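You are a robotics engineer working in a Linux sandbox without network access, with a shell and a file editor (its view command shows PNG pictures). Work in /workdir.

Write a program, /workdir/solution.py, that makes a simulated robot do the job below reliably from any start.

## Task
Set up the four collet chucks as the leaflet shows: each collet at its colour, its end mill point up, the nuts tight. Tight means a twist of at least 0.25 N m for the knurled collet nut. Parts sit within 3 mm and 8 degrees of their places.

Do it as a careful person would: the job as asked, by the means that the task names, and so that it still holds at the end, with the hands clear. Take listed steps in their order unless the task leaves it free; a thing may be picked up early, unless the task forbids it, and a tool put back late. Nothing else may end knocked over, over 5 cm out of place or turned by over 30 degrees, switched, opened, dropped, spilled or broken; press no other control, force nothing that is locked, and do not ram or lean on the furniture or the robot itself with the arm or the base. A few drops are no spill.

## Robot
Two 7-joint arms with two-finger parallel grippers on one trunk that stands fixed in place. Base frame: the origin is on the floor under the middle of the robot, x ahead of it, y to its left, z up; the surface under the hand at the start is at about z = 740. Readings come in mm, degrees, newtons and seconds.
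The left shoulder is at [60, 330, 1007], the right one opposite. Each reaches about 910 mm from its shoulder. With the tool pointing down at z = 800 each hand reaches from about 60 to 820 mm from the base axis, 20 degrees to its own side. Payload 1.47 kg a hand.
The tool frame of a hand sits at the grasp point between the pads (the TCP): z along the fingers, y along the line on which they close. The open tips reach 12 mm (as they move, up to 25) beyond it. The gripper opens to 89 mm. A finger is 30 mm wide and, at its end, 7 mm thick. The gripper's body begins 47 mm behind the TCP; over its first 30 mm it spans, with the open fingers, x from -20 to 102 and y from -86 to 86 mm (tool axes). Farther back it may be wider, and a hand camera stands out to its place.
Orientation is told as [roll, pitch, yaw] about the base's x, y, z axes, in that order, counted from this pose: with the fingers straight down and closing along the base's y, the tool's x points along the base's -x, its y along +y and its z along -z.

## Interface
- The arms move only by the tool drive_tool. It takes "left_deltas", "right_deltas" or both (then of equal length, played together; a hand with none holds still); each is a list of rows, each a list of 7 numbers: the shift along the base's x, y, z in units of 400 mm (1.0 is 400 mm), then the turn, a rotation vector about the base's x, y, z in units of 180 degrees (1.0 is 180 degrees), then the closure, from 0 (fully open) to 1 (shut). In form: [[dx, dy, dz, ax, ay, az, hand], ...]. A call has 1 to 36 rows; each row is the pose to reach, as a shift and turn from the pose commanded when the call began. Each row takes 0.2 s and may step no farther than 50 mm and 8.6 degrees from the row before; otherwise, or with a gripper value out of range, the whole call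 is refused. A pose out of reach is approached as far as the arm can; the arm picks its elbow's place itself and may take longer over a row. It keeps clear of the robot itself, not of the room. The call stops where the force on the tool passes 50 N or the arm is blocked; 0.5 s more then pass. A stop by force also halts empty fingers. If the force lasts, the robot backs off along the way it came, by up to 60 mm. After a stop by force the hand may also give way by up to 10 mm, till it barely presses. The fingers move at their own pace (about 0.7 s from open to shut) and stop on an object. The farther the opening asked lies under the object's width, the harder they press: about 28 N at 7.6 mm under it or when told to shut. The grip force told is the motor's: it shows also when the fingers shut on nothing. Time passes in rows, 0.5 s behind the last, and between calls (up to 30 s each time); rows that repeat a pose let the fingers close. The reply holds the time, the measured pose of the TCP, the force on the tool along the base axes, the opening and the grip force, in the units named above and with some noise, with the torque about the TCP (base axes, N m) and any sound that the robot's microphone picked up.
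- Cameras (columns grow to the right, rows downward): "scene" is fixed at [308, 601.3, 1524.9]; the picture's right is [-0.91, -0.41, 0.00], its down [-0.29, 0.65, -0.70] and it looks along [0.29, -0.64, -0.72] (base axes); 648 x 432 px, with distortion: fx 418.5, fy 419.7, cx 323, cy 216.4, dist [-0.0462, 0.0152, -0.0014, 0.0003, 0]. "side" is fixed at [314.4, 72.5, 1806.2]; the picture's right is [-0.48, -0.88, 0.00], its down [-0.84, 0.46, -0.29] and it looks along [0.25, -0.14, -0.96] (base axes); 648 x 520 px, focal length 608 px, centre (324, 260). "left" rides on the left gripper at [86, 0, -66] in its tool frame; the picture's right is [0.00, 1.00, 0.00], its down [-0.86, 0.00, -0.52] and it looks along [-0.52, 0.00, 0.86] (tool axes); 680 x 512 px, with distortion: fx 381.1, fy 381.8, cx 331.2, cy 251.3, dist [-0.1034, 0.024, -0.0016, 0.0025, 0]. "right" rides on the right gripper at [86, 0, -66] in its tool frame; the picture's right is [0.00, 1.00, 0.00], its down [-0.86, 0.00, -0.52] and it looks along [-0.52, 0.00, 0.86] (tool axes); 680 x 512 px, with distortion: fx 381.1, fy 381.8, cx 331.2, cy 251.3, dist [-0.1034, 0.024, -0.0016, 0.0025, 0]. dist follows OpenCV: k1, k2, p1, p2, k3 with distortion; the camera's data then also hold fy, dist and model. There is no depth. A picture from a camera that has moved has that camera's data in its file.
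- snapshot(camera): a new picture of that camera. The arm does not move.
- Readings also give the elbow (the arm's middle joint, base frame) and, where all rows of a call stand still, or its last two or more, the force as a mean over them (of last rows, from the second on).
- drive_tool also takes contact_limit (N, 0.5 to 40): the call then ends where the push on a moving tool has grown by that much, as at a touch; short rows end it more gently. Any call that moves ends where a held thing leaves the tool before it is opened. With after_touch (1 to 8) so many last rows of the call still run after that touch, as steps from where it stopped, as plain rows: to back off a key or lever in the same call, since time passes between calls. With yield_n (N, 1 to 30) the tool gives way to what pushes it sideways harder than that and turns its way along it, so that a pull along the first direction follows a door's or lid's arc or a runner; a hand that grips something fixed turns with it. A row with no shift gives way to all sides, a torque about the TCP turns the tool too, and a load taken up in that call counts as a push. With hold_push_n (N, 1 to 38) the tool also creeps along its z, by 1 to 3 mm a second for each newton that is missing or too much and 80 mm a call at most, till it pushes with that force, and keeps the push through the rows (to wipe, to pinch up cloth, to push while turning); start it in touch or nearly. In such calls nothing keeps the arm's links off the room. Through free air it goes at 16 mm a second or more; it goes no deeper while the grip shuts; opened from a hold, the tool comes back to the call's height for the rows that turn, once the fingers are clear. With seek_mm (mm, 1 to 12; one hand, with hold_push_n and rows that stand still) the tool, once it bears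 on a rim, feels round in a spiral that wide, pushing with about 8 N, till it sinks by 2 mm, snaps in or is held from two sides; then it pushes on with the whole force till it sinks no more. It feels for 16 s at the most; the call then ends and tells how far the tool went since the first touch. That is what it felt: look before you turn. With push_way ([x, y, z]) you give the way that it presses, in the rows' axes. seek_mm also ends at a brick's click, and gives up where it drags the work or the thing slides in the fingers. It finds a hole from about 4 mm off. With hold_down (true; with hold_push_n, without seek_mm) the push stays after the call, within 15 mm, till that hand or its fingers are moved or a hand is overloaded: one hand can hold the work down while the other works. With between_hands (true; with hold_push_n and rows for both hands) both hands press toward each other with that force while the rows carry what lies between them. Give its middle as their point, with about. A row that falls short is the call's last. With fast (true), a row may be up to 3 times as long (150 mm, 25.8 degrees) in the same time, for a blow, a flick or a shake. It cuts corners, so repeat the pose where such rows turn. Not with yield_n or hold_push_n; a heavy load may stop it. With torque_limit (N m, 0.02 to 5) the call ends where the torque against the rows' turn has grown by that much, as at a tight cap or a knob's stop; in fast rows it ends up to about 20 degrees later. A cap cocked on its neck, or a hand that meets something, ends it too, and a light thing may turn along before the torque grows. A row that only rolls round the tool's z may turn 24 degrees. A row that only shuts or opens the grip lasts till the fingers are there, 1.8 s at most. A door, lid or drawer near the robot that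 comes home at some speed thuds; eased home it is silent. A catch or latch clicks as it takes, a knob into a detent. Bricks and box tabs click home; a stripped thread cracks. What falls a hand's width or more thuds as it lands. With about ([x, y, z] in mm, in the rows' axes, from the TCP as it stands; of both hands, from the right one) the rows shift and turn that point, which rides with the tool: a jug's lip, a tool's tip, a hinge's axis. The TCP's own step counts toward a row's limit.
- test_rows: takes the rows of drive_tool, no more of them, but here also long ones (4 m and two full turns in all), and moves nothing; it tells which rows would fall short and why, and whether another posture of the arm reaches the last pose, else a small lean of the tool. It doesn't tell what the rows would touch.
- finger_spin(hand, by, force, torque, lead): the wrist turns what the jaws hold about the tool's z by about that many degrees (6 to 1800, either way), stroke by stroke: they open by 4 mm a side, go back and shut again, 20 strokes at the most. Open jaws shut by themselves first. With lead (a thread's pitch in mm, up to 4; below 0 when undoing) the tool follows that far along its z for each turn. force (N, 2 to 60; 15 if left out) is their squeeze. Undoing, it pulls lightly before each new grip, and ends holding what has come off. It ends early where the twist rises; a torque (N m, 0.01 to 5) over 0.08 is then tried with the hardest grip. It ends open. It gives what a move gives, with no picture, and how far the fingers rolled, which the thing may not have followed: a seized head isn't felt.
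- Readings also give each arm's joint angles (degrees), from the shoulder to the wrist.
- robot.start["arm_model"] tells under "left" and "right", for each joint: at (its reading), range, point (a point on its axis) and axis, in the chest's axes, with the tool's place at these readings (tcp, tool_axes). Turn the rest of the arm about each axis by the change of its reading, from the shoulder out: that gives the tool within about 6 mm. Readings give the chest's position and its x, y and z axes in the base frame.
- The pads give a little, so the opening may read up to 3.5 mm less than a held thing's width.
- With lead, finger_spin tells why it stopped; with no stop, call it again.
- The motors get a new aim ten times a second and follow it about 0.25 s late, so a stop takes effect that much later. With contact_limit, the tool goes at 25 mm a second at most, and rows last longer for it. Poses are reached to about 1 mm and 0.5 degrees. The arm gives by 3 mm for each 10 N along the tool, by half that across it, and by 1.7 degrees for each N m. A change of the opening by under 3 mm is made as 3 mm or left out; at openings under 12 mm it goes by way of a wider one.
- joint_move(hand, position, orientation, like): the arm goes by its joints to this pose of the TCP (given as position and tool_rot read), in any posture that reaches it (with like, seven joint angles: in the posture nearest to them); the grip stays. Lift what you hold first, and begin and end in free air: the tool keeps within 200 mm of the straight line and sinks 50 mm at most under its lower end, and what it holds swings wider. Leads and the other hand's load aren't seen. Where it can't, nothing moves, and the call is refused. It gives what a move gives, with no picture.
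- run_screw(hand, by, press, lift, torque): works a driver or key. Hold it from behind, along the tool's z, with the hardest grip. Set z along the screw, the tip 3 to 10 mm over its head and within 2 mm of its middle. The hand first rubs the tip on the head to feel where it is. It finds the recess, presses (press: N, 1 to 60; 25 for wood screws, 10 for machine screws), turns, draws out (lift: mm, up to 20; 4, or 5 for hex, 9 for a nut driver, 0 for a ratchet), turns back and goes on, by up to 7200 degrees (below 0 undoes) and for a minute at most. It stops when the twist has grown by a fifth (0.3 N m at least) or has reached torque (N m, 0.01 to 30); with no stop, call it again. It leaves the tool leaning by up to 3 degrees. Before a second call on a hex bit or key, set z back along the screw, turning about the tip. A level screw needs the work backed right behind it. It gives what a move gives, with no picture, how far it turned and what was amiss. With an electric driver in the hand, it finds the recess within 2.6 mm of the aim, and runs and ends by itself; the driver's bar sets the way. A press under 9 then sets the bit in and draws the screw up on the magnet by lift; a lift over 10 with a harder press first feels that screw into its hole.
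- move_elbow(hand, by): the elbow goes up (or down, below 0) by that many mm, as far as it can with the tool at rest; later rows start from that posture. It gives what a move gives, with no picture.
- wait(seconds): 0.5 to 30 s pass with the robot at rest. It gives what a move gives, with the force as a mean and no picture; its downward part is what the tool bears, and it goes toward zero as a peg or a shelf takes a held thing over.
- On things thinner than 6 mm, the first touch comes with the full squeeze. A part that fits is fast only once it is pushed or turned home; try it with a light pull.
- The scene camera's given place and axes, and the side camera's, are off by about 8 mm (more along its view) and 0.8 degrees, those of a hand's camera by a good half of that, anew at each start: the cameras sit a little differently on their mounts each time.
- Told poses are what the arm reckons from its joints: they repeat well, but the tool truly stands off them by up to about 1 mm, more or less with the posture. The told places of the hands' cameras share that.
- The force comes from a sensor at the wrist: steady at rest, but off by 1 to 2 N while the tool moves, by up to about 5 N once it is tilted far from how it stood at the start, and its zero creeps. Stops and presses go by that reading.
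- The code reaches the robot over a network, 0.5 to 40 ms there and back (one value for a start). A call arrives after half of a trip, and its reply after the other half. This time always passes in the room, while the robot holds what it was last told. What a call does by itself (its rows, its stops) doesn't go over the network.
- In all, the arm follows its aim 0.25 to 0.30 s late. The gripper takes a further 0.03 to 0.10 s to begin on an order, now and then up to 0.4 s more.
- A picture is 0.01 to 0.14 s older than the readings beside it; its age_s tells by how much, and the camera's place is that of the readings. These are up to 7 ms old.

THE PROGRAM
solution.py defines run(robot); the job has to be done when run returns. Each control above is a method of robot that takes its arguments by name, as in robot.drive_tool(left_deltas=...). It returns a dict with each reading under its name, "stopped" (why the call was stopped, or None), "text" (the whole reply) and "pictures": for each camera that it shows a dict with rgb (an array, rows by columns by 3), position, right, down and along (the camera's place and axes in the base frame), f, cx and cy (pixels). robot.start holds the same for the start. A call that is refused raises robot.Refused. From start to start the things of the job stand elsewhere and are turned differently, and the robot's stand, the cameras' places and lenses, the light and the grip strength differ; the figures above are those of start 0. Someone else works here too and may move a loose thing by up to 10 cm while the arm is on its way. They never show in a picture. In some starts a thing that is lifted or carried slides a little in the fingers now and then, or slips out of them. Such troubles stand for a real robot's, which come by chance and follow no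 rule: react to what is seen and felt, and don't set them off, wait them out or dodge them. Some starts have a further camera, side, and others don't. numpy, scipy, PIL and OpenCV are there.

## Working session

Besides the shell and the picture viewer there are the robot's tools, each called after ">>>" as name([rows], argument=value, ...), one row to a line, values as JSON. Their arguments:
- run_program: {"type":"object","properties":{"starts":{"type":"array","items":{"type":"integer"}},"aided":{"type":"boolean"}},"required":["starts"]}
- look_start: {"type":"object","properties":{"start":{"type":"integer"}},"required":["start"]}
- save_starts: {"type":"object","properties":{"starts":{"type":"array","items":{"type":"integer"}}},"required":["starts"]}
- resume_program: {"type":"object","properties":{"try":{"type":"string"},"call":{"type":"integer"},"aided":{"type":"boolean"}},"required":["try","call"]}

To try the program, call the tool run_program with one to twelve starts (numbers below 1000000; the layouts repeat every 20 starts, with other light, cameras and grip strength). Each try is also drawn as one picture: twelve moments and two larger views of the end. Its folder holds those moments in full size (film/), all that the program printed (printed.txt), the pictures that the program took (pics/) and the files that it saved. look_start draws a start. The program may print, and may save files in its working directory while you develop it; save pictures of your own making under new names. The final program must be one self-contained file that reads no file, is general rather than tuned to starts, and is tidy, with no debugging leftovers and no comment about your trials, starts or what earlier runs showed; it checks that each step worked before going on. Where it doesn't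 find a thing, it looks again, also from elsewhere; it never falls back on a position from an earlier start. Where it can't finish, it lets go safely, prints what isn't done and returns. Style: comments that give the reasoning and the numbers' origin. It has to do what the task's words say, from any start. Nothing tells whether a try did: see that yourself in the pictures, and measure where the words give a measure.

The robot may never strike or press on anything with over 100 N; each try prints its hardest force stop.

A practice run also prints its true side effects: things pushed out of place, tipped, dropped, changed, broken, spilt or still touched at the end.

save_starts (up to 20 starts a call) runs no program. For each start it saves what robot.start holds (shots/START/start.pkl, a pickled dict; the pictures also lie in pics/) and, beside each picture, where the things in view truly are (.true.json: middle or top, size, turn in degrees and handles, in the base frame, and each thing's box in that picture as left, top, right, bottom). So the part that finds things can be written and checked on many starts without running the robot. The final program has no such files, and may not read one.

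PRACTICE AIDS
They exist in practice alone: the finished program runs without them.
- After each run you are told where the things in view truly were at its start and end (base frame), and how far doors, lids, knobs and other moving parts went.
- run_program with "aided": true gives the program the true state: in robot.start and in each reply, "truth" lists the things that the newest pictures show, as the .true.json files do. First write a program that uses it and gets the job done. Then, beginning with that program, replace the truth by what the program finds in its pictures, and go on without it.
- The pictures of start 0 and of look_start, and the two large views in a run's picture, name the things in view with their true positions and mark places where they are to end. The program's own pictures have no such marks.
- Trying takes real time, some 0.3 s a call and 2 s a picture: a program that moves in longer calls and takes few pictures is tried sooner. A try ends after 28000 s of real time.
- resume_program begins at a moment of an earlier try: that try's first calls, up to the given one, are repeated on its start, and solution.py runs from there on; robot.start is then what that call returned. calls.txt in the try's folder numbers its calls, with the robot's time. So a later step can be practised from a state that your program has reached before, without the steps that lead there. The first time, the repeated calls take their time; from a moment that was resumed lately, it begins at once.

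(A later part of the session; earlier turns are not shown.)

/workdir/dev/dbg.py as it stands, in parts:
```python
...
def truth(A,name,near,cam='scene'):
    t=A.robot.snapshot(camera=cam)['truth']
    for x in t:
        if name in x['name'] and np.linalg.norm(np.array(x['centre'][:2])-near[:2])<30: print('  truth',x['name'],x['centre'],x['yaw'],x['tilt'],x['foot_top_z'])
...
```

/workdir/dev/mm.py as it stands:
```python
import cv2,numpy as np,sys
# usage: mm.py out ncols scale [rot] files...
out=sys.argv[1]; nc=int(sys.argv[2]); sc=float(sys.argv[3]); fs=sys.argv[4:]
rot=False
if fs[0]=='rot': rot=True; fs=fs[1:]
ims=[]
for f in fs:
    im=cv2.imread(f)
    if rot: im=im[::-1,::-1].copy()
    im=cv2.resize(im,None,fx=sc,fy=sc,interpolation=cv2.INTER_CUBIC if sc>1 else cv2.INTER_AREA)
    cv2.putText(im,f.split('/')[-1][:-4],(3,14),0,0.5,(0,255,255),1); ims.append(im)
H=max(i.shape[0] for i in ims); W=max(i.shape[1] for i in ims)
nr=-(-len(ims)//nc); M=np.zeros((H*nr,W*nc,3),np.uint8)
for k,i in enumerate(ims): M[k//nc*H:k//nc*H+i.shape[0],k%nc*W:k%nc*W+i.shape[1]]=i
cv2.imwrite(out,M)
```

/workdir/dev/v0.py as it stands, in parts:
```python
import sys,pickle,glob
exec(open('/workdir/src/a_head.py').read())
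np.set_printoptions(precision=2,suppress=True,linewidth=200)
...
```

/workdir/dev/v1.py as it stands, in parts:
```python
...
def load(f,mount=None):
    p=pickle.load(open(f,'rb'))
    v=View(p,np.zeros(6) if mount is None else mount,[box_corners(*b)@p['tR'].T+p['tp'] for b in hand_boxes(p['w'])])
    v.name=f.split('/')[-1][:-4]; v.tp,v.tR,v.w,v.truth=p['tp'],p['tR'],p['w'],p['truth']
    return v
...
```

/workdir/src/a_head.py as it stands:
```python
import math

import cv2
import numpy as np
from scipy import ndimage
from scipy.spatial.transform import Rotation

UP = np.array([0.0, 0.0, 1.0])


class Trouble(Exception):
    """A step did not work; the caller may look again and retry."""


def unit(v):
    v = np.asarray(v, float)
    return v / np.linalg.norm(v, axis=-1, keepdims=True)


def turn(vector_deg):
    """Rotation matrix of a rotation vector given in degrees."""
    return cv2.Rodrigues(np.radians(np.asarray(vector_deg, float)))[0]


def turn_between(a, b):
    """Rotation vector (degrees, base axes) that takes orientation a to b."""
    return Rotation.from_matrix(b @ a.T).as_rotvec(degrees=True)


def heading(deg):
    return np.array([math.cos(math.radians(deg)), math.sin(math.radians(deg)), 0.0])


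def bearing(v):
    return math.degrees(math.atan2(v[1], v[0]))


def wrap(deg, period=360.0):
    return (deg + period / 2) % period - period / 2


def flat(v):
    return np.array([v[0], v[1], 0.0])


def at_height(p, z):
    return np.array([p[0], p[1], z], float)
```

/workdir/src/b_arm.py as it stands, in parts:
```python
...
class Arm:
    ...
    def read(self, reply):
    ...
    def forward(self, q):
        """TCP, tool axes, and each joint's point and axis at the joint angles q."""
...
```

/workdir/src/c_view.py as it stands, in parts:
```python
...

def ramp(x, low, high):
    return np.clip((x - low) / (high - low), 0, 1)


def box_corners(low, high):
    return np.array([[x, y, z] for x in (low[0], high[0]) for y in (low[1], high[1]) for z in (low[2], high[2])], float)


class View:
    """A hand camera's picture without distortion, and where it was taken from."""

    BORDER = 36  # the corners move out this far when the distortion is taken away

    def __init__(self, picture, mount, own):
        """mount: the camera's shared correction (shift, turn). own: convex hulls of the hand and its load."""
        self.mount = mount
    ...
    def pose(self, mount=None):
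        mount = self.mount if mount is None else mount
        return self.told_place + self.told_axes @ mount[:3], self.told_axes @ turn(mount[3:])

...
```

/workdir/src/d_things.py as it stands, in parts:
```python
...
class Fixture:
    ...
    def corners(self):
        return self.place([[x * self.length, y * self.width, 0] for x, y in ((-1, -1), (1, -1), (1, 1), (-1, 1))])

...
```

```bash
cd /workdir && cat dev/t4.py dev/t3.py; ls runs; ls runs/013_start21 | head -50
```

```text
def campose(cam,yaw,lean):
    R=tool_axes(yaw,lean); return np.array(cam,float)-R@np.array([86.,0,-66]),R
def jm(A,p,R):
    q=A.posture(p,R)
    if q is None or abs(q[6])>165: return False
    try: A.joint_move(p,R,q)
    except A.robot.Refused as e: print('refused',p,str(e)[:100]); return False
    return True
def run(robot):
    L=Arm(robot,'left'); R=Arm(robot,'right')
    th=robot.start['truth']; pickle.dump(th,open('truth.pk','wb'))
    rng=np.random.default_rng(int(L.p[0]*10))
    def home(A):
        if A.aim_p[2]<990: A.move(at_height(A.aim_p,1000))
        jm(A,np.array([400,330 if A is L else -250,1060.]),tool_axes(180))
    def survey(A,s,tag):
        for k,(x,y,t) in enumerate([(450,420,30),(650,420,20),(650,240,-10),(640,60,-35),(450,50,-70),(450,230,30)]):
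            if jm(A,*campose([x,max(s*y,-370),1060],180+s*t,31)): snap(A,f'{A.side}_{tag}{k}')
    home(L); home(R)
    B=np.array([t['centre'] for t in th if 'block' in t['name']][0]); B[2]=802
    for A,s in((L,1),(R,-1)):
        survey(A,s,'s')
        phi=bearing(B-A.shoulder); d=flat(B-A.shoulder); C=A.shoulder+unit(d)*min(np.linalg.norm(d),620); C[2]=802
        for k,(a,lean,dist) in enumerate([(60,5,230),(120,30,230),(180,0,260),(240,30,230),(300,5,230)]):
            p,Rr=aim(C,dist,phi+a,lean); p[2]=max(p[2],915)
            if jm(A,p,Rr): snap(A,f'{A.side}_b{k}')
        if A is R:
            T=np.mean([t['centre'] for t in th if 'mill' in t['name']],0); T[0]-=50; T[2]=770
            for k,(dy,yaw,lean,dist) in enumerate([(60,230,20,220),(-60,140,20,220),(0,180,5,230)]):
                p,Rr=aim(T+[0,dy,0],dist,yaw,lean); p[2]=max(p[2],900)
                if jm(A,p,Rr): snap(A,f'{A.side}_o{k}')
        else:
            T=np.mean([t['centre'] for t in th if 'chuck' in t['name']],0); T[2]=830
            for k,(yaw,lean,dist) in enumerate([(230,20,220),(130,20,220),(180,5,230)]):
                p,Rr=aim(T,dist,yaw,lean); p[2]=max(p[2],920)
                if jm(A,p,Rr): snap(A,f'{A.side}_o{k}')
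        home(A)
    drop=[]
    for kind,n in(('chuck',2),('nut',2),('d collet',1),('n collet',1),('mill',3)):
        c=[t for t in th if t['name'].endswith(kind) and t['tilt']<3 and t['centre'][2]>760 and np.hypot(t['centre'][0]-60,abs(t['centre'][1])-330)<690]
        drop+=[c[i] for i in rng.permutation(len(c))[:n]]
    last=L
    for t in drop:
        A=L if 'chuck' in t['name'] else R; s=1 if A is L else -1; c=np.array(t['centre']); top=t['foot_top_z'][1]
        if A is not last: home(last); last=A
        try:
            w=t['size'][0] if A is R else 32
            jm(A,at_height(c,930),tool_axes(180)); A.move(at_height(c,top+45),opening=w+22); snap(A,f'{A.side}_p{drop.index(t)}')
            A.move(at_height(c,top+25-{'chuck':34,'nut':18,'collet':13,'mill':22}[t['name'].split()[-1]])); A.drive([(A.aim_p,A.aim_R)],max(0,w-12))
            A.move(at_height(c,950)); snap(A,f'{A.side}_h{drop.index(t)}')
            for _ in range(20):
                p=np.array([rng.uniform(480,640),s*rng.uniform(60,330),950]); T=tool_axes(180+rng.uniform(-60,60),rng.uniform(0,50))
                if jm(A,p,T): break
            A.drive([(A.aim_p,A.aim_R)],89)
        except Trouble as e:
            print(t['name'],str(e)[-90:-40]); A.drive([(A.aim_p,A.aim_R)],89)
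    home(last)
    for A,s in((L,1),(R,-1)):
        survey(A,s,'t'); home(A)
        now=robot.snapshot(camera='scene')['truth']; pickle.dump(now,open('truth2.pk','wb')); k=0
        for t in now:
            c=np.array(t['centre'])
            if 'block' in t['name'] or c[1]*s<0 or c[2]<735 or any(np.linalg.norm(c-u['centre'])<3 for u in th): continue
            for dy in(-45,45):
                p,Rr=aim(c,200,180+dy+bearing(c-A.shoulder),15); p[2]=max(p[2],900); p[1]=max(p[1],-400); p[0]=min(p[0],690)
                if jm(A,p,Rr): snap(A,f'{A.side}_c{k:02d}'); k+=1
        home(A)
def spin(A,**k):
    r=A.read(A.robot.finger_spin(hand=A.side,**k)); A.aim_p,A.aim_R=A.p,A.R; st(A,'spin')
    print('   ',{k:v for k,v in r.items() if not k.startswith(('left','right','chest')) and k not in('text','truth','pictures')}); return r
def run(robot):
    fix_start(robot,16)
    L=Arm(robot,'left'); R=Arm(robot,'right'); A=R; A.opening=30
    B=np.array([507.7,36.1,802]); by=-170.8
    S=[B+heading(by)*70*(k-1.5) for k in range(4)]
    for k,c,top,d,off in ((2,(647,-432),818,10,2),):
        y=best_yaw(A,[*c,900],[90,180,270])
        go(A,[*c,top+45],tool_axes(y),opening=30); snap(A,f'm{k}_pre')
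        A.move([*c,top-22+25]); grip(A,0); snap(A,f'm{k}_held0')
        A.move([*c,880],step=20); A.drive([(A.aim_p,A.aim_R)]*3); st(A,'lifted'); snap(A,f'm{k}_held1')
        y2=best_yaw(A,S[k]+UP*100,[by,by+90,by+180,by+270])
        reach=top+3-746
        go(A,at_height(S[k],875+reach)+[off,0,0],tool_axes(y2),h=980); snap(A,f'm{k}_over')
        down(A,895,3,3); snap(A,f'm{k}_down'); print('foot',A.p[2]-reach)
        if A.p[2]-reach>855:
            A.drive([(A.aim_p,A.aim_R)]*3,hold_push_n=5,seek_mm=4); st(A,'seek'); print(A.reply['text'][-400:]); print('foot',A.p[2]-reach); snap(A,f'm{k}_seek')
        grip(A,30); A.move(at_height(A.aim_p,970)); snap(A,f'm{k}_after'); truth(A,'mill',S[k],'right')
    for k,c,off in ((0,(521,-228),0),(2,(521,-296),1.5)):
        y=best_yaw(A,[*c,900],[90,180,270])
        go(A,[*c,830],tool_axes(y),opening=60); snap(A,f'n{k}_pre')
        A.move([*c,756+3+23.6]); grip(A,30); snap(A,f'n{k}_held0')
        A.move([*c,850],step=20); A.drive([(A.aim_p,A.aim_R)]*3); st(A,'lifted'); snap(A,f'n{k}_held1')
        y2=best_yaw(A,S[k]+UP*100,[by,by+90,by+180,by+270])
        go(A,at_height(S[k],945)+[off,0,0],tool_axes(y2)); snap(A,f'n{k}_over')
        down(A,860,4); snap(A,f'n{k}_down'); print('nut bottom',A.p[2]-26.6); truth(A,'nut',S[k],'right')
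        for i in range(3):
            r=spin(A,by=1800,force=25,torque=0.5,lead=1.5); snap(A,f'n{k}_spin{i}'); truth(A,'nut',S[k],'right')
            if i==0: print(r['text'][-500:])
            if r['stopped']: break
        A.opening=60; A.move(at_height(A.aim_p,970)); snap(A,f'n{k}_after')
    park(A)
002_start16
003_start16
004_start16
005_start19
006_start19
007_start16
008_start16
009_start16
010_start16
011_start0
011_start12
011_start18
011_start4
012_start0
013_start21
013_start24
013_start27
013_start31
013_start34
013_start42
013_start53
013_start66
013_start75
013_start97
calls.txt
film.png
left_b0.pkl
left_b0.png
left_b1.pkl
left_b1.png
left_b2.pkl
left_b2.png
left_b3.pkl
left_b3.png
left_b4.pkl
left_b4.png
left_c00.pkl
left_c00.png
left_c01.pkl
left_c01.png
left_h0.pkl
left_h0.png
left_h1.pkl
left_h1.png
left_o0.pkl
left_o0.png
left_o1.pkl
left_o1.png
left_o2.pkl
left_o2.png
left_p0.pkl
left_p0.png
left_p1.pkl
left_p1.png
left_s0.pkl
left_s0.png
left_s1.pkl
left_s1.png
left_s2.pkl
left_s2.png
left_s3.pkl
left_s3.png
left_s4.pkl
left_s4.png
left_s5.pkl
left_s5.png
left_t0.pkl
left_t0.png
left_t1.pkl
left_t1.png
left_t2.pkl
left_t2.png
left_t3.pkl
left_t3.png
```

View /workdir/start0/pics/000_scene.png

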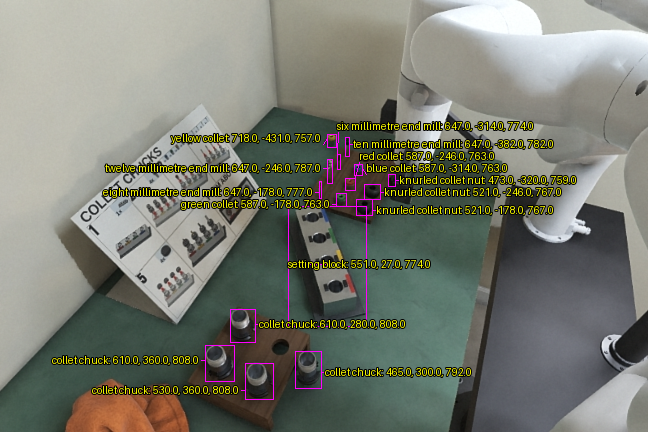

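```bash
cd /workdir && ls runs/002_start16 runs/003_start16 | head -60; python dev/mm.py dev/v.png 3 0.7 runs/013_start21/left_s{0,2,4}.png runs/013_start21/right_{s1,s5,p5}.png
```

```text
runs/002_start16:
calls.txt
film.png
printed.txt
solution.py

runs/003_start16:
block0.pkl
block0.png
block1.pkl
block1.png
calls.txt
chuck0.pkl
chuck0.png
chuck1.pkl
chuck1.png
chuck2.pkl
chuck2.png
collet0.pkl
collet0.png
collet1.pkl
collet1.png
collet2.pkl
collet2.png
film.png
leaf0.pkl
leaf0.png
leaf1.pkl
leaf1.png
leaf2.pkl
leaf2.png
leaf3.pkl
leaf3.png
leaf4.pkl
leaf4.png
mill0.pkl
mill0.png
nut0.pkl
nut0.png
printed.txt
solution.py
```

View /workdir/dev/v.png

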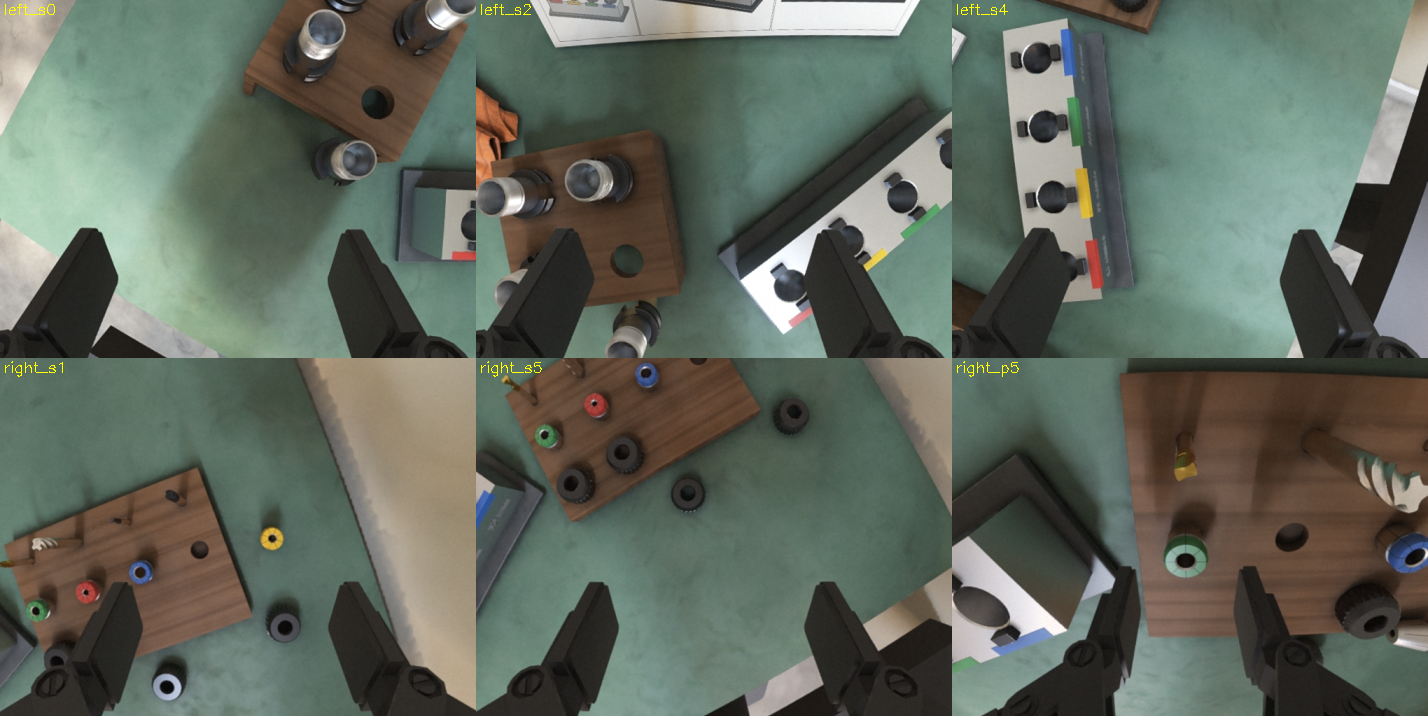

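```bash
cd /workdir && python dev/mm.py dev/v.png 2 1.0 runs/003_start16/leaf{0,1,2,3}.png; cat runs/013_start21/printed.txt | head -30; python - <<'E'
import pickle
for t in pickle.load(open('/workdir/runs/013_start21/truth.pk','rb')): print(t)
E
```

```text
Traceback (most recent call last):
  File "solution.py", line 294, in run
    survey(A,s,'t'); home(A)
                     ~~~~^^^
  File "solution.py", line 249, in home
    if A.aim_p[2]<990: A.move(at_height(A.aim_p,1000))
                       ~~~~~~^^^^^^^^^^^^^^^^^^^^^^^^^
  File "solution.py", line 162, in move
    self.follow(self.line(p, R, step), opening)
    ~~~~~~~~~~~^^^^^^^^^^^^^^^^^^^^^^^^^^^^^^^^
  File "solution.py", line 158, in follow
    raise Trouble(f"the {self.side} hand was stopped: {stop}")
<run_path>.Trouble: the right hand was stopped: stopped in row 1 (right hand): the arm was blocked; the commanded pose is now the measured one
{'name': 'setting block', 'centre': [577.0, 85.0, 774.0], 'size': [304.0, 110.0, 68.0], 'yaw': -62.0, 'tilt': 0, 'foot_top_z': [740.0, 808.0]}
{'name': 'collet chuck', 'centre': [580.0, 410.0, 808.0], 'size': [46.0, 43.0, 104.0], 'yaw': 90.0, 'tilt': 0, 'foot_top_z': [756.0, 860.0]}
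{'name': 'red collet', 'centre': [644.0, -190.0, 763.0], 'size': [25.0, 25.0, 34.0], 'yaw': 90.0, 'tilt': 0, 'foot_top_z': [746.0, 780.0]}
{'name': 'six millimetre end mill', 'centre': [704.0, -257.0, 774.0], 'size': [6.0, 6.0, 57.0], 'yaw': 90.0, 'tilt': 0, 'foot_top_z': [746.0, 803.0]}
{'name': 'collet chuck', 'centre': [511.0, 335.0, 792.0], 'size': [46.0, 43.0, 104.0], 'yaw': -80.0, 'tilt': 0, 'foot_top_z': [740.0, 844.0]}
{'name': 'yellow collet', 'centre': [629.0, -408.0, 757.0], 'size': [25.0, 25.0, 34.0], 'yaw': -39.0, 'tilt': 0, 'foot_top_z': [740.0, 774.0]}
{'name': 'eight millimetre end mill', 'centre': [703.0, -121.0, 777.0], 'size': [8.0, 8.0, 63.0], 'yaw': 90.0, 'tilt': 0, 'foot_top_z': [746.0, 809.0]}
{'name': 'collet chuck', 'centre': [660.0, 410.0, 808.0], 'size': [46.0, 43.0, 104.0], 'yaw': 180.0, 'tilt': 0, 'foot_top_z': [756.0, 860.0]}
{'name': 'green collet', 'centre': [643.0, -122.0, 763.0], 'size': [25.0, 25.0, 34.0], 'yaw': 90.0, 'tilt': 0, 'foot_top_z': [746.0, 780.0]}
{'name': 'ten millimetre end mill', 'centre': [705.0, -325.0, 782.0], 'size': [10.0, 10.0, 72.0], 'yaw': 90.0, 'tilt': 0, 'foot_top_z': [746.0, 818.0]}
{'name': 'collet chuck', 'centre': [660.0, 330.0, 808.0], 'size': [46.0, 43.0, 104.0], 'yaw': 90.0, 'tilt': 0, 'foot_top_z': [756.0, 860.0]}
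{'name': 'blue collet', 'centre': [644.0, -258.0, 763.0], 'size': [25.0, 25.0, 34.0], 'yaw': 90.0, 'tilt': 0, 'foot_top_z': [746.0, 780.0]}
{'name': 'twelve millimetre end mill', 'centre': [704.0, -189.0, 787.0], 'size': [12.0, 12.0, 83.0], 'yaw': 90.0, 'tilt': 0, 'foot_top_z': [746.0, 829.0]}
{'name': 'knurled collet nut', 'centre': [577.0, -122.0, 767.0], 'size': [42.0, 42.0, 22.0], 'yaw': 90.0, 'tilt': 0, 'foot_top_z': [756.0, 778.0]}
{'name': 'knurled collet nut', 'centre': [578.0, -190.0, 767.0], 'size': [42.0, 42.0, 22.0], 'yaw': 90.0, 'tilt': 0, 'foot_top_z': [756.0, 778.0]}
{'name': 'knurled collet nut', 'centre': [503.0, -231.0, 751.0], 'size': [42.0, 42.0, 22.0], 'yaw': 149.0, 'tilt': 0, 'foot_top_z': [740.0, 762.0]}
```

View /workdir/dev/v.png

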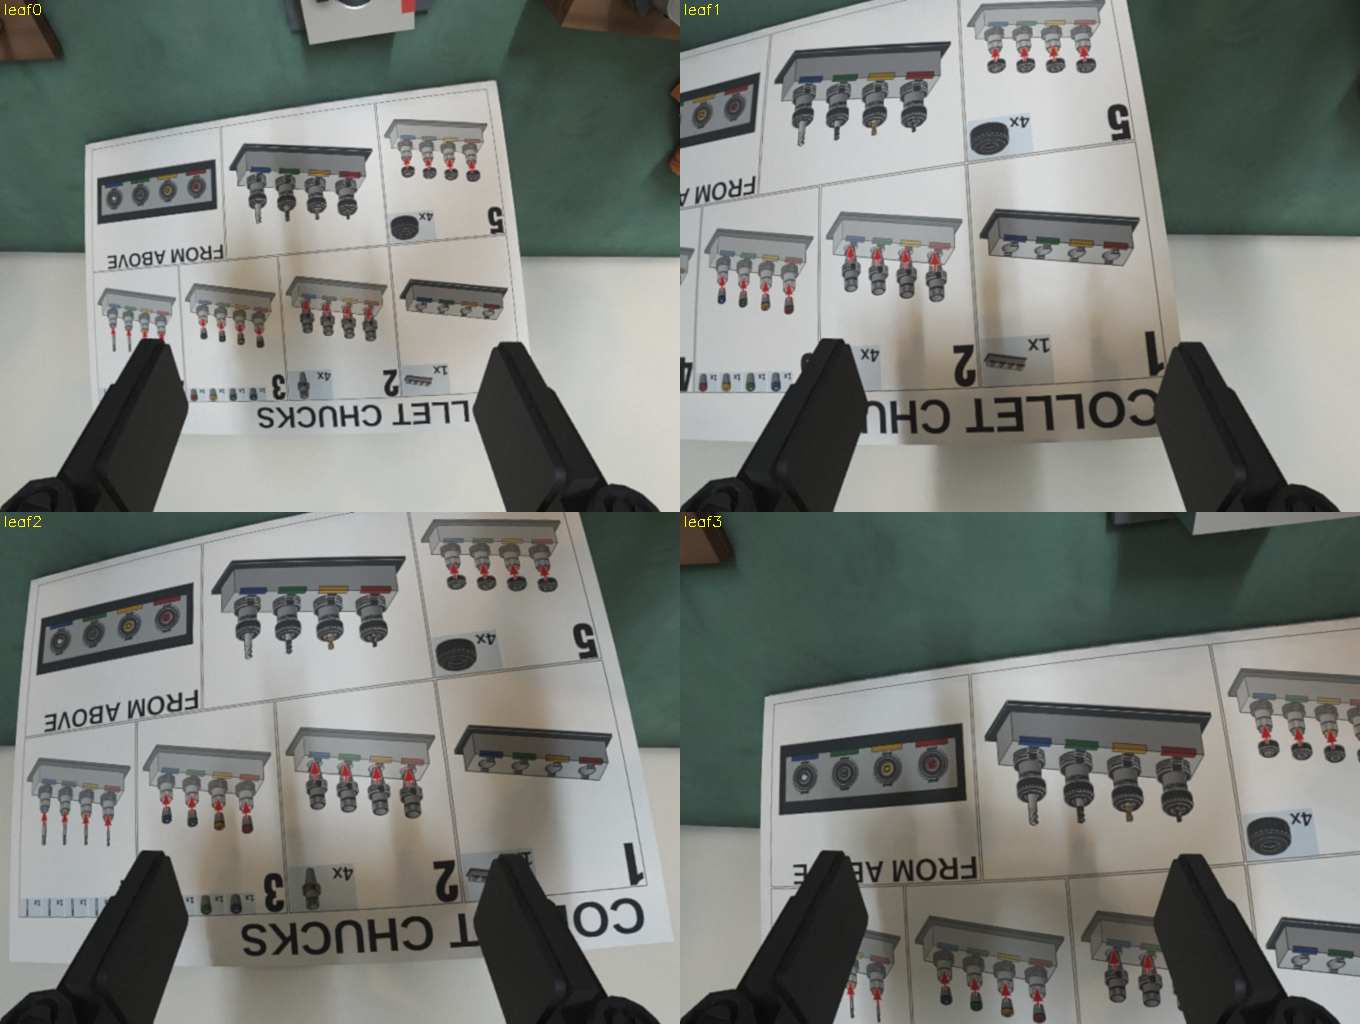

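```bash
cd /workdir && cat > /tmp/a.py <<'E'
exec(open('dev/v1.py').read())
class Rb: pass
for n in (0,7,13):
  r=Rb(); r.start=pickle.load(open(f'shots/{n}/start.pkl','rb'))
  for side in('left','right'):
    A=Arm(r,side); p,R,P,X=A.forward(np.zeros(7))
    if n==0: print(side,p-A.shoulder,'\n',R,'\n',np.c_[P-A.shoulder,X,A.limits])
    else: print(side,A.shoulder,p-A.shoulder,(P-A.shoulder)[[3,5]].ravel(),X[[1,3,5]].ravel())
    print(A.p,A.q, A.forward(A.q)[0]-A.p)
for n in range(20):
  s=pickle.load(open(f'shots/{n}/start.pkl','rb')); print(n,s['left_position'],s['right_position'],np.round(s['right_joint angles']),np.round(s['left_joint angles']))
E
python /tmp/a.py
```

```text
left [-101.03   -0.06  882.25] 
 [[-1.  0. -0.]
 [-0. -1. -0.]
 [-0. -0.  1.]] 
 [[   0.      0.      0.      0.      0.     -1.   -175.    175.  ]
 [  -0.      0.      0.      0.      1.      0.   -116.    118.  ]
 [  -0.04   -0.    293.02    0.      0.     -1.   -175.    175.  ]
 [  52.52   -0.    292.96    0.      1.     -0.     -3.    181.  ]
 [ -25.01   -0.02  635.44    0.     -0.     -1.   -175.    175.  ]
 [ -25.01   -0.02  635.44   -0.      1.     -0.    -95.    178.  ]
 [-101.02   -0.03  732.45    0.      0.     -1.   -175.    175.  ]]
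[ 386.5   63.2 1095.6] [  37.2  -10.9    1.8  107.5    0.4   83.3 -141.1] [ 0.1  -0.32 -0.07]
right [-101.21    0.02  882.23] 
 [[-1.  0. -0.]
 [-0. -1.  0.]
 [-0.  0.  1.]] 
 [[   0.      0.      0.      0.      0.      1.   -175.    175.  ]
 [   0.      0.      0.      0.      1.      0.   -116.    118.  ]
 [  -0.05    0.02  292.98   -0.     -0.      1.   -175.    175.  ]
 [  52.44   -0.02  293.      0.      1.     -0.     -3.    181.  ]
 [ -25.13   -0.02  635.47   -0.      0.      1.   -175.    175.  ]
 [ -25.13   -0.02  635.47    0.      1.     -0.    -95.    178.  ]
 [-101.19    0.03  732.43   -0.      0.      1.   -175.    175.  ]]
[ 365.5 -365.7 1107. ] [-63.2 -44.1  34.9 122.   23.6  95.9 146.1] [ 0.28  0.2  -0.2 ]
left [  60.1  330.1 1006.9] [-101.07   -0.04  882.19] [ 52.53  -0.01 292.96 -24.99  -0.04 635.38] [0. 1. 0. 0. 1. 0. 0. 1. 0.]
[ 459.1   56.4 1047. ] [  28.9    0.9    5.6  102.7   -0.1   76.5 -145.5] [-0.1  -0.02 -0.08]
right [  60.1 -329.9 1006.9] [-101.06   -0.05  882.31] [ 52.5    0.04 292.99 -25.1    0.07 635.5 ] [-0.  1.  0. -0.  1. -0. -0.  1. -0.]
[ 362.8 -391.8 1085.1] [-59.6 -41.4  31.8 126.3  20.4  90.5 145.5] [-0.07 -0.07  0.05]
left [  60.   330.1 1007. ] [-100.91   -0.04  882.14] [ 52.55   0.   292.96 -24.93   0.05 635.41] [-0.  1.  0.  0.  1. -0.  0.  1. -0.]
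[ 462.4   24.4 1032.4] [  25.     5.2   12.8  100.2   -1.2   74.7 -141.9] [ 0.17  0.48 -0.43]
right [  60.  -329.9 1007. ] [-100.96   -0.09  882.43] [ 52.47   0.03 293.04 -24.99  -0.   635.61] [-0.  1.  0. -0.  1.  0. -0.  1.  0.]
[ 447.5 -456.9 1018.7] [-69.  -19.9  44.4 122.2  14.5  72.7 149.2] [-0.1  -0.27  0.49]
0 [386.5, 63.2, 1095.6] [365.5, -365.7, 1107.0] [-63. -44.  35. 122.  24.  96. 146.] [  37.  -11.    2.  108.    0.   83. -141.]
1 [446.5, 122.0, 1013.9] [396.2, -239.2, 1085.3] [  18.  -25.   -2.  122.   -1.   83. -164.] [  42.   -8.  -13.  117.   -2.   70. -150.]
2 [461.2, -36.9, 1041.5] [454.4, -464.7, 1008.0] [-67. -16.  43. 122.  12.  70. 151.] [  32.   13.   12.   89.   -3.   79. -136.]
3 [459.7, 54.6, 1002.7] [409.2, -303.9, 1050.8] [-49. -35.  40. 126.  22.  83. 163.] [  27.    2.    8.  109.   -0.   69. -145.]
4 [389.2, 44.7, 1085.6] [428.9, -253.5, 1091.2] [  45.  -22.  -26.  116.  -10.   84. -159.] [  34.   -8.    6.  107.    1.   82. -140.]
5 [389.9, -37.6, 1050.6] [396.6, -404.6, 1090.5] [-61. -34.  35. 120.  18.  88. 148.] [  43.    3.    5.  100.   -0.   77. -132.]
6 [450.7, 106.6, 1001.8] [424.9, -332.6, 1033.5] [-53. -32.  42. 127.  21.  79. 160.] [  27.   -5.    3.  117.    0.   68. -150.]
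7 [459.1, 56.4, 1047.0] [362.8, -391.8, 1085.1] [-60. -41.  32. 126.  20.  90. 146.] [  29.    1.    6.  103.   -0.   76. -146.]
8 [441.3, 140.5, 1058.8] [439.8, -303.1, 1053.3] [-64. -36.  51. 120.  27.  85. 159.] [  48.  -11.  -20.  113.   -4.   78. -150.]
9 [389.9, 37.3, 1081.4] [421.1, -365.1, 1107.3] [-61. -32.  40. 114.  20.  91. 155.] [  33.   -7.    8.  106.    1.   81. -139.]
10 [462.7, 20.4, 1105.7] [410.0, -492.6, 1060.1] [-67. -23.  35. 120.  13.  80. 143.] [  26.    7.   12.   86.   -2.   87. -141.]
11 [458.3, -62.6, 1023.6] [433.0, -433.4, 1083.0] [-70. -26.  43. 115.  18.  85. 148.] [  42.   16.    3.   87.   -1.   77. -135.]
12 [453.2, 99.3, 1048.6] [391.1, -297.0, 1106.4] [-52. -39.  38. 119.  23.  94. 161.] [  28.   -5.    3.  109.    0.   76. -150.]
13 [462.4, 24.4, 1032.4] [447.5, -456.9, 1018.7] [-69. -20.  44. 122.  14.  73. 149.] [  25.    5.   13.  100.   -1.   75. -142.]
14 [459.5, 54.4, 979.9] [416.3, -360.4, 1036.0] [-56. -33.  40. 128.  21.  79. 155.] [  24.    3.   11.  112.   -1.   66. -145.]
15 [503.6, 95.1, 1032.7] [370.7, -278.1, 1072.6] [-54. -49.  40. 127.  29.  93. 157.] [   6.    5.   23.  101.   -2.   75. -151.]
16 [462.6, 7.2, 1065.6] [419.9, -359.0, 1074.2] [-59. -33.  40. 121.  21.  86. 155.] [  25.    8.   15.   92.   -2.   81. -140.]
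17 [461.2, -39.5, 980.0] [375.4, -396.6, 1094.2] [-62. -39.  34. 123.  20.  91. 146.] [  37.   14.    7.   97.   -2.   69. -136.]
18 [462.6, 17.0, 1098.7] [411.1, -451.5, 1067.5] [-74. -30.  42. 120.  20.  84. 142.] [  26.    7.   13.   87.   -2.   86. -141.]
19 [462.6, -3.9, 1109.2] [374.6, -271.7, 1090.5] [  54.  -37.  -30.  124.  -18.   89. -150.] [  30.   10.   11.   81.   -2.   89. -139.]
```

```bash
cd /workdir && cp -r src dev/src_old && python - <<'E'
import re
s=open('src/a_head.py').read()
s=s.replace('''    return Rotation.from_matrix(b @ a.T).as_rotvec(degrees=True)''','''    return np.degrees(cv2.Rodrigues(b @ a.T)[0].ravel())''')
s=s.replace('''import math

import cv2''','''import itertools
import math
from collections import Counter, namedtuple
from functools import lru_cache

import cv2''')
s+='''

def ramp(x, low, high):
    return np.clip((x - low) / (high - low), 0, 1)


def box_corners(low, high):
    return np.array(list(itertools.product(*zip(low, high))), float)


def frames_about(axis, toward):
    """Rows: the direction across each axis that is nearest to toward, the other one across, and the axis."""
    first = unit(toward - np.sum(toward * axis, axis=-1, keepdims=True) * axis + 1e-7 * np.array([1, 2, 3]))
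    return np.stack([first, np.cross(axis, first), axis], axis=-2)
'''
s=s.replace('''UP = np.array([0.0, 0.0, 1.0])''','''AHEAD, LEFT, UP = np.eye(3)''')
open('src/a_head.py','w').write(s)
s=open('src/c_view.py').read()
s=re.sub(r'def ramp.*?(?=class View)','',s,flags=re.S)
open('src/c_view.py','w').write(s)
s=open('src/e_parts.py').read()
s=re.sub(r'def frames_about.*?(?=def ring)','',s,flags=re.S)
open('src/e_parts.py','w').write(s)
E
cat > src/b_arm.py <<'E'

# ---------------------------------------------------------------- the arms

FINGERS_DOWN = np.diag([-1.0, 1.0, -1.0])
FULL_OPENING = 89.0
CAMERA_PLACE = np.array([86.0, 0.0, -66.0])                                         # in the tool frame
CAMERA_AXES = np.array([[0, 1, 0], [-0.857, 0, -0.515], [-0.515, 0, 0.857]]).T      # right, down, along
LINK_RADIUS = 48.0


def tool_axes(yaw, lean=0.0):
    """Fingers down, turned by yaw; a lean above 0 lifts the camera's side."""
    return turn(UP * yaw) @ turn(LEFT * lean) @ FINGERS_DOWN


def tip_reach(opening):
    """How far the tips stand beyond the TCP: 12 mm open, 25 mm at most, on a 55 mm link."""
    return math.sqrt(55.0 ** 2 - (opening / 2 - 9.0) ** 2) - 30.0


@lru_cache(maxsize=None)
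def hand_boxes(opening):
    """The hand as boxes in its tool frame, measured in pictures of it: low corners, high corners, all corners."""
    tip, half = tip_reach(opening), opening / 2
    boxes = [((-26, -50, -150), (26, 50, -44)),      # palm
             ((-40, -40, -200), (40, 40, -75)),      # motor and wrist
             ((-58, -25, -118), (-30, 25, -80)),     # plug
             ((38, -22, -126), (110, 22, -62))]      # camera
    for low, high in (((-15, half, tip - 24), (15, half + 8, tip)),             # finger tip
                      ((-15, half, tip - 62), (15, half + 15, tip - 24)),       # finger
                      ((-19, half - 8, -85), (19, half + 42, tip - 58))):       # knuckle
        boxes += [(low, high), ((low[0], -high[1], low[2]), (high[0], -low[1], high[2]))]
    return *np.array(boxes).transpose(1, 0, 2), np.array([box_corners(*box) for box in boxes])


class Arm:
    def __init__(self, robot, side):
        self.robot, self.side = robot, side
        model = robot.start["arm_model"][side]
        chest = np.array(robot.start["chest position"], float)
        self.model_angles, self.limits = np.array(model["at"], float), np.array(model["range"], float)
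        self.points, self.axes = np.array(model["point"], float) + chest, unit(model["axis"])
        self.model_tcp = np.array(model["tcp"], float) + chest
        self.model_tool = Rotation.from_matrix(np.array(model["tool_axes"], float).T).as_matrix()
        self.shoulder = self.points[0]
        self.sense = float(np.sign(self.axes[0][2]))   # the two arms count their lengthwise joints opposite ways
        self.mount = np.zeros(6)                       # how far its camera sits off the told place: shift and turn
        self.grasp = None
        self.read(robot.start)
        self.aim_p, self.aim_R, self.opening = self.p, self.R, FULL_OPENING

    def read(self, reply):
        def get(name):
            return np.array(reply[f"{self.side}_{name}"], float)

        self.p, self.q, self.width = get("position"), get("joint angles"), float(get("grip_width"))
        self.R = Rotation.from_euler("xyz", get("tool_rot"), degrees=True).as_matrix() @ FINGERS_DOWN
        return reply

    def forward(self, q):
        """TCP, tool axes, and each joint's point and axis at the joint angles q."""
        R, t = np.eye(3), np.zeros(3)
        points, axes = [], []
        for point, axis, change in zip(self.points, self.axes, q - self.model_angles):
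            points.append(R @ point + t)
            axes.append(R @ axis)
            R = R @ turn(axis * change)
            t = points[-1] - R @ point
        return R @ self.model_tcp + t, R @ self.model_tool, np.array(points), np.array(axes)

    def links(self, q):
        """Middles of spheres round the elbow, which bulges to the left, the forearm and the wrist."""
        _, _, points, axes = self.forward(q)
        return np.array([points[3] + 90 * axes[3], points[3] - 90 * axes[3], (points[3] + points[5]) / 2,
                         points[5] - 57 * axes[5], points[5] + 22 * axes[5]])

    def posture(self, p, R, seed):
        """Joint angles for a pose, found from a seed whose third joint stays; None if they aren't well within range."""
        q, free = np.array(seed, float), [0, 1, 3, 4, 5, 6]
        for _ in range(20):
            at, axes_now, points, axes = self.forward(q)
            error = np.r_[p - at, 200 * np.radians(turn_between(axes_now, R))]   # 200 mm a radian weighs a turn like a shift
            if np.linalg.norm(error) < 1.0:
                q = wrap(q)
                # The elbow is straight at 23 degrees, and the wrist's axes line up at 0.
                usable = np.all((q > self.limits[:, 0] + 8) & (q < self.limits[:, 1] - 8)) and q[3] > 40 and abs(q[5]) > 15
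                return q if usable else None
            J = np.c_[np.cross(axes, at - points), 200 * axes][free].T
            step = np.degrees(np.linalg.solve(J.T @ J + 100 * np.eye(6), J.T @ error))
            q[free] += step * min(1.0, 40 / np.abs(step).max())
        return None

    def postures(self, p, R):
        """Postures for a pose: with the elbow straight up, then swung to either side."""
        # The wrist lies 247 mm behind the TCP and 76 mm off the tool's axis, 645 mm from the shoulder at the most.
        behind = p - 247 * R[:, 2] - self.shoulder
        along = behind @ R[:, 2]
        if math.hypot(along, math.sqrt(behind @ behind - along ** 2) - 76) > 645:
            return
        for swivel in (0, -30, 30, -60, 60):
            seed = np.array([self.sense * bearing(behind) - 0.8 * swivel, 15, swivel, 100, 0, 65, 0], float)
            start = self.forward(seed)[1]
            seed[6] = self.sense * turn_between(start, R) @ start[:, 2]
            q = self.posture(p, R, seed)
            if q is not None:
                yield q

    def drive(self, poses, opening=None, **options):
        """Play (position, axes) poses as rows, keeping track of the commanded pose. Tells why it stopped, if it did."""
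        if opening is not None:
            self.opening = opening
        for first in range(0, len(poses), 36):
            batch = poses[first:first + 36]
            rows = [[*((p - self.aim_p) / 400), *(turn_between(self.aim_R, R) / 180), 1 - self.opening / FULL_OPENING] for p, R in batch]
            stop = self.read(self.robot.drive_tool(**{f"{self.side}_deltas": rows}, **options))["stopped"]
            self.aim_p, self.aim_R = (self.p, self.R) if stop or "hold_push_n" in options else batch[-1]
            if stop:
                return self.mind(stop)
        return None

    def mind(self, stop):
        if stop and "left the tool" in stop:
            self.grasp = None
            raise Trouble(f"the part slipped out of the {self.side} hand")
        return stop

    def line(self, p=None, R=None, step=30.0, angle=8.0):
        """Poses along a straight line from the commanded pose."""
        shift = np.zeros(3) if p is None else p - self.aim_p
        swing = np.zeros(3) if R is None else turn_between(self.aim_R, R)
        n = max(1, math.ceil(np.linalg.norm(shift) / step), math.ceil(np.linalg.norm(swing) / angle))
        return [(self.aim_p + shift * i / n, turn(swing * i / n) @ self.aim_R) for i in range(1, n + 1)]

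    def move(self, p=None, R=None, opening=None, step=30.0):
        """A straight move through free air, which has to arrive."""
        stop = self.drive(self.line(p, R, step), opening)
        gap, twist = self.p - self.aim_p, turn_between(self.aim_R, self.R)
        # What is left between the measured and the commanded pose goes into the books; scatter counts only half.
        self.aim_p = self.aim_p + gap * (0.5 if np.linalg.norm(gap) < 1.5 else 1.0)
        self.aim_R = turn(twist * (0.5 if np.linalg.norm(twist) < 0.8 else 1.0)) @ self.aim_R
        if stop or np.linalg.norm(gap) > 12:
            raise Trouble(f"the {self.side} hand didn't arrive: {stop or 'out of reach'}")

    def feel(self, p, limit):
        """Go slowly toward p until something pushes back with the limit (N). True if something did."""
        return bool(self.drive(self.line(p, step=5.0), contact_limit=limit))

    def grip(self, opening):
        self.drive([(self.aim_p, self.aim_R)], opening)

    def joint_move(self, q):
        p, R, _, _ = self.forward(q)
        orientation = Rotation.from_matrix(R @ FINGERS_DOWN).as_euler("xyz", degrees=True)
        stop = self.read(self.robot.joint_move(hand=self.side, position=list(p), orientation=list(orientation), like=list(q)))["stopped"]
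        self.aim_p, self.aim_R = self.p, self.R
        if self.mind(stop):
            raise Trouble(f"the {self.side} arm was stopped: {stop}")

    def spin(self, **options):
        reply = self.read(self.robot.finger_spin(hand=self.side, **options))
        self.aim_p, self.aim_R, self.opening = self.p, self.R, min(self.width, FULL_OPENING)
        return reply
E
python - <<'E'
import glob,pickle
for d in sorted(glob.glob('/workdir/runs/013*')):
    print(d[-8:],[round(pickle.load(open(f,'rb'))['w'],1) for f in sorted(glob.glob(d+'/*_h*.pkl'))])
E
grep -n -i "elbow" runs/*/printed.txt | head
```

```text
_start21 [31.7, 30.7, 41.9, 41.9, 25.3, 25.3, 6.1, 8.0, 9.9]
_start24 [31.6, 31.6, 30.1, 41.9, 25.1, 25.1, 9.9, 12.1, 5.9]
_start27 [31.7, 31.7, 42.1, 42.1, 25.2, 25.2, 7.9, 10.1, 11.9]
_start31 [31.7, 31.7, 42.0, 25.3, 25.3, 5.9, 12.1, 9.9]
_start34 [31.2, 31.2, 41.5, 42.0, 24.5, 24.8, 6.0, 8.0, 10.0]
_start42 [31.2, 31.5, 40.9, 42.0, 25.3, 25.3, 10.1, 12.0, 6.1]
_start53 [31.6, 31.6, 42.0, 42.0, 25.2, 8.1, 12.0, 10.0]
_start66 []
_start75 [31.7, 31.7, 42.1, 42.1, 25.2, 25.2, 6.0, 8.1, 12.0]
_start97 [31.7, 31.7, 30.0, 41.9, 25.1, 25.1, 5.9, 7.9, 11.9]
runs/002_start16/printed.txt:1:dict_keys(['stopped', 'text', 'clock', 'left_position', 'left_tool_rot', 'left_force', 'left_moment', 'left_grip_width', 'left_grip_force', 'left_joint angles', 'left_elbow', 'right_position', 'right_tool_rot', 'right_force', 'right_moment', 'right_grip_width', 'right_grip_force', 'right_joint angles', 'right_elbow', 'chest position', 'chest axes', 'truth', 'pictures', 'arm_model'])
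runs/002_start16/printed.txt:12:left_elbow: [177.9, 273.0, 1274.0]
runs/002_start16/printed.txt:20:right_elbow: [25.1, -204.8, 1275.1]
runs/003_start16/printed.txt:1:dict_keys(['stopped', 'text', 'clock', 'left_position', 'left_tool_rot', 'left_force', 'left_moment', 'left_grip_width', 'left_grip_force', 'left_joint angles', 'left_elbow', 'right_position', 'right_tool_rot', 'right_force', 'right_moment', 'right_grip_width', 'right_grip_force', 'right_joint angles', 'right_elbow', 'chest position', 'chest axes', 'pictures', 'arm_model'])
runs/003_start16/printed.txt:11:left_elbow: [177.9, 274.0, 1275.0]
runs/003_start16/printed.txt:19:right_elbow: [25.1, -204.8, 1275.1]
runs/004_start16/printed.txt:14:left_elbow: [221.0, 252.0, 1245.2]
runs/008_start16/printed.txt:23:left_elbow: [210.0, 247.9, 1250.9]
runs/010_start16/printed.txt:16:left_elbow: [-25.1, 338.0, 1292.0]
runs/010_start16/printed.txt:25:right_elbow: [243.1, -161.0, 1169.9]
```

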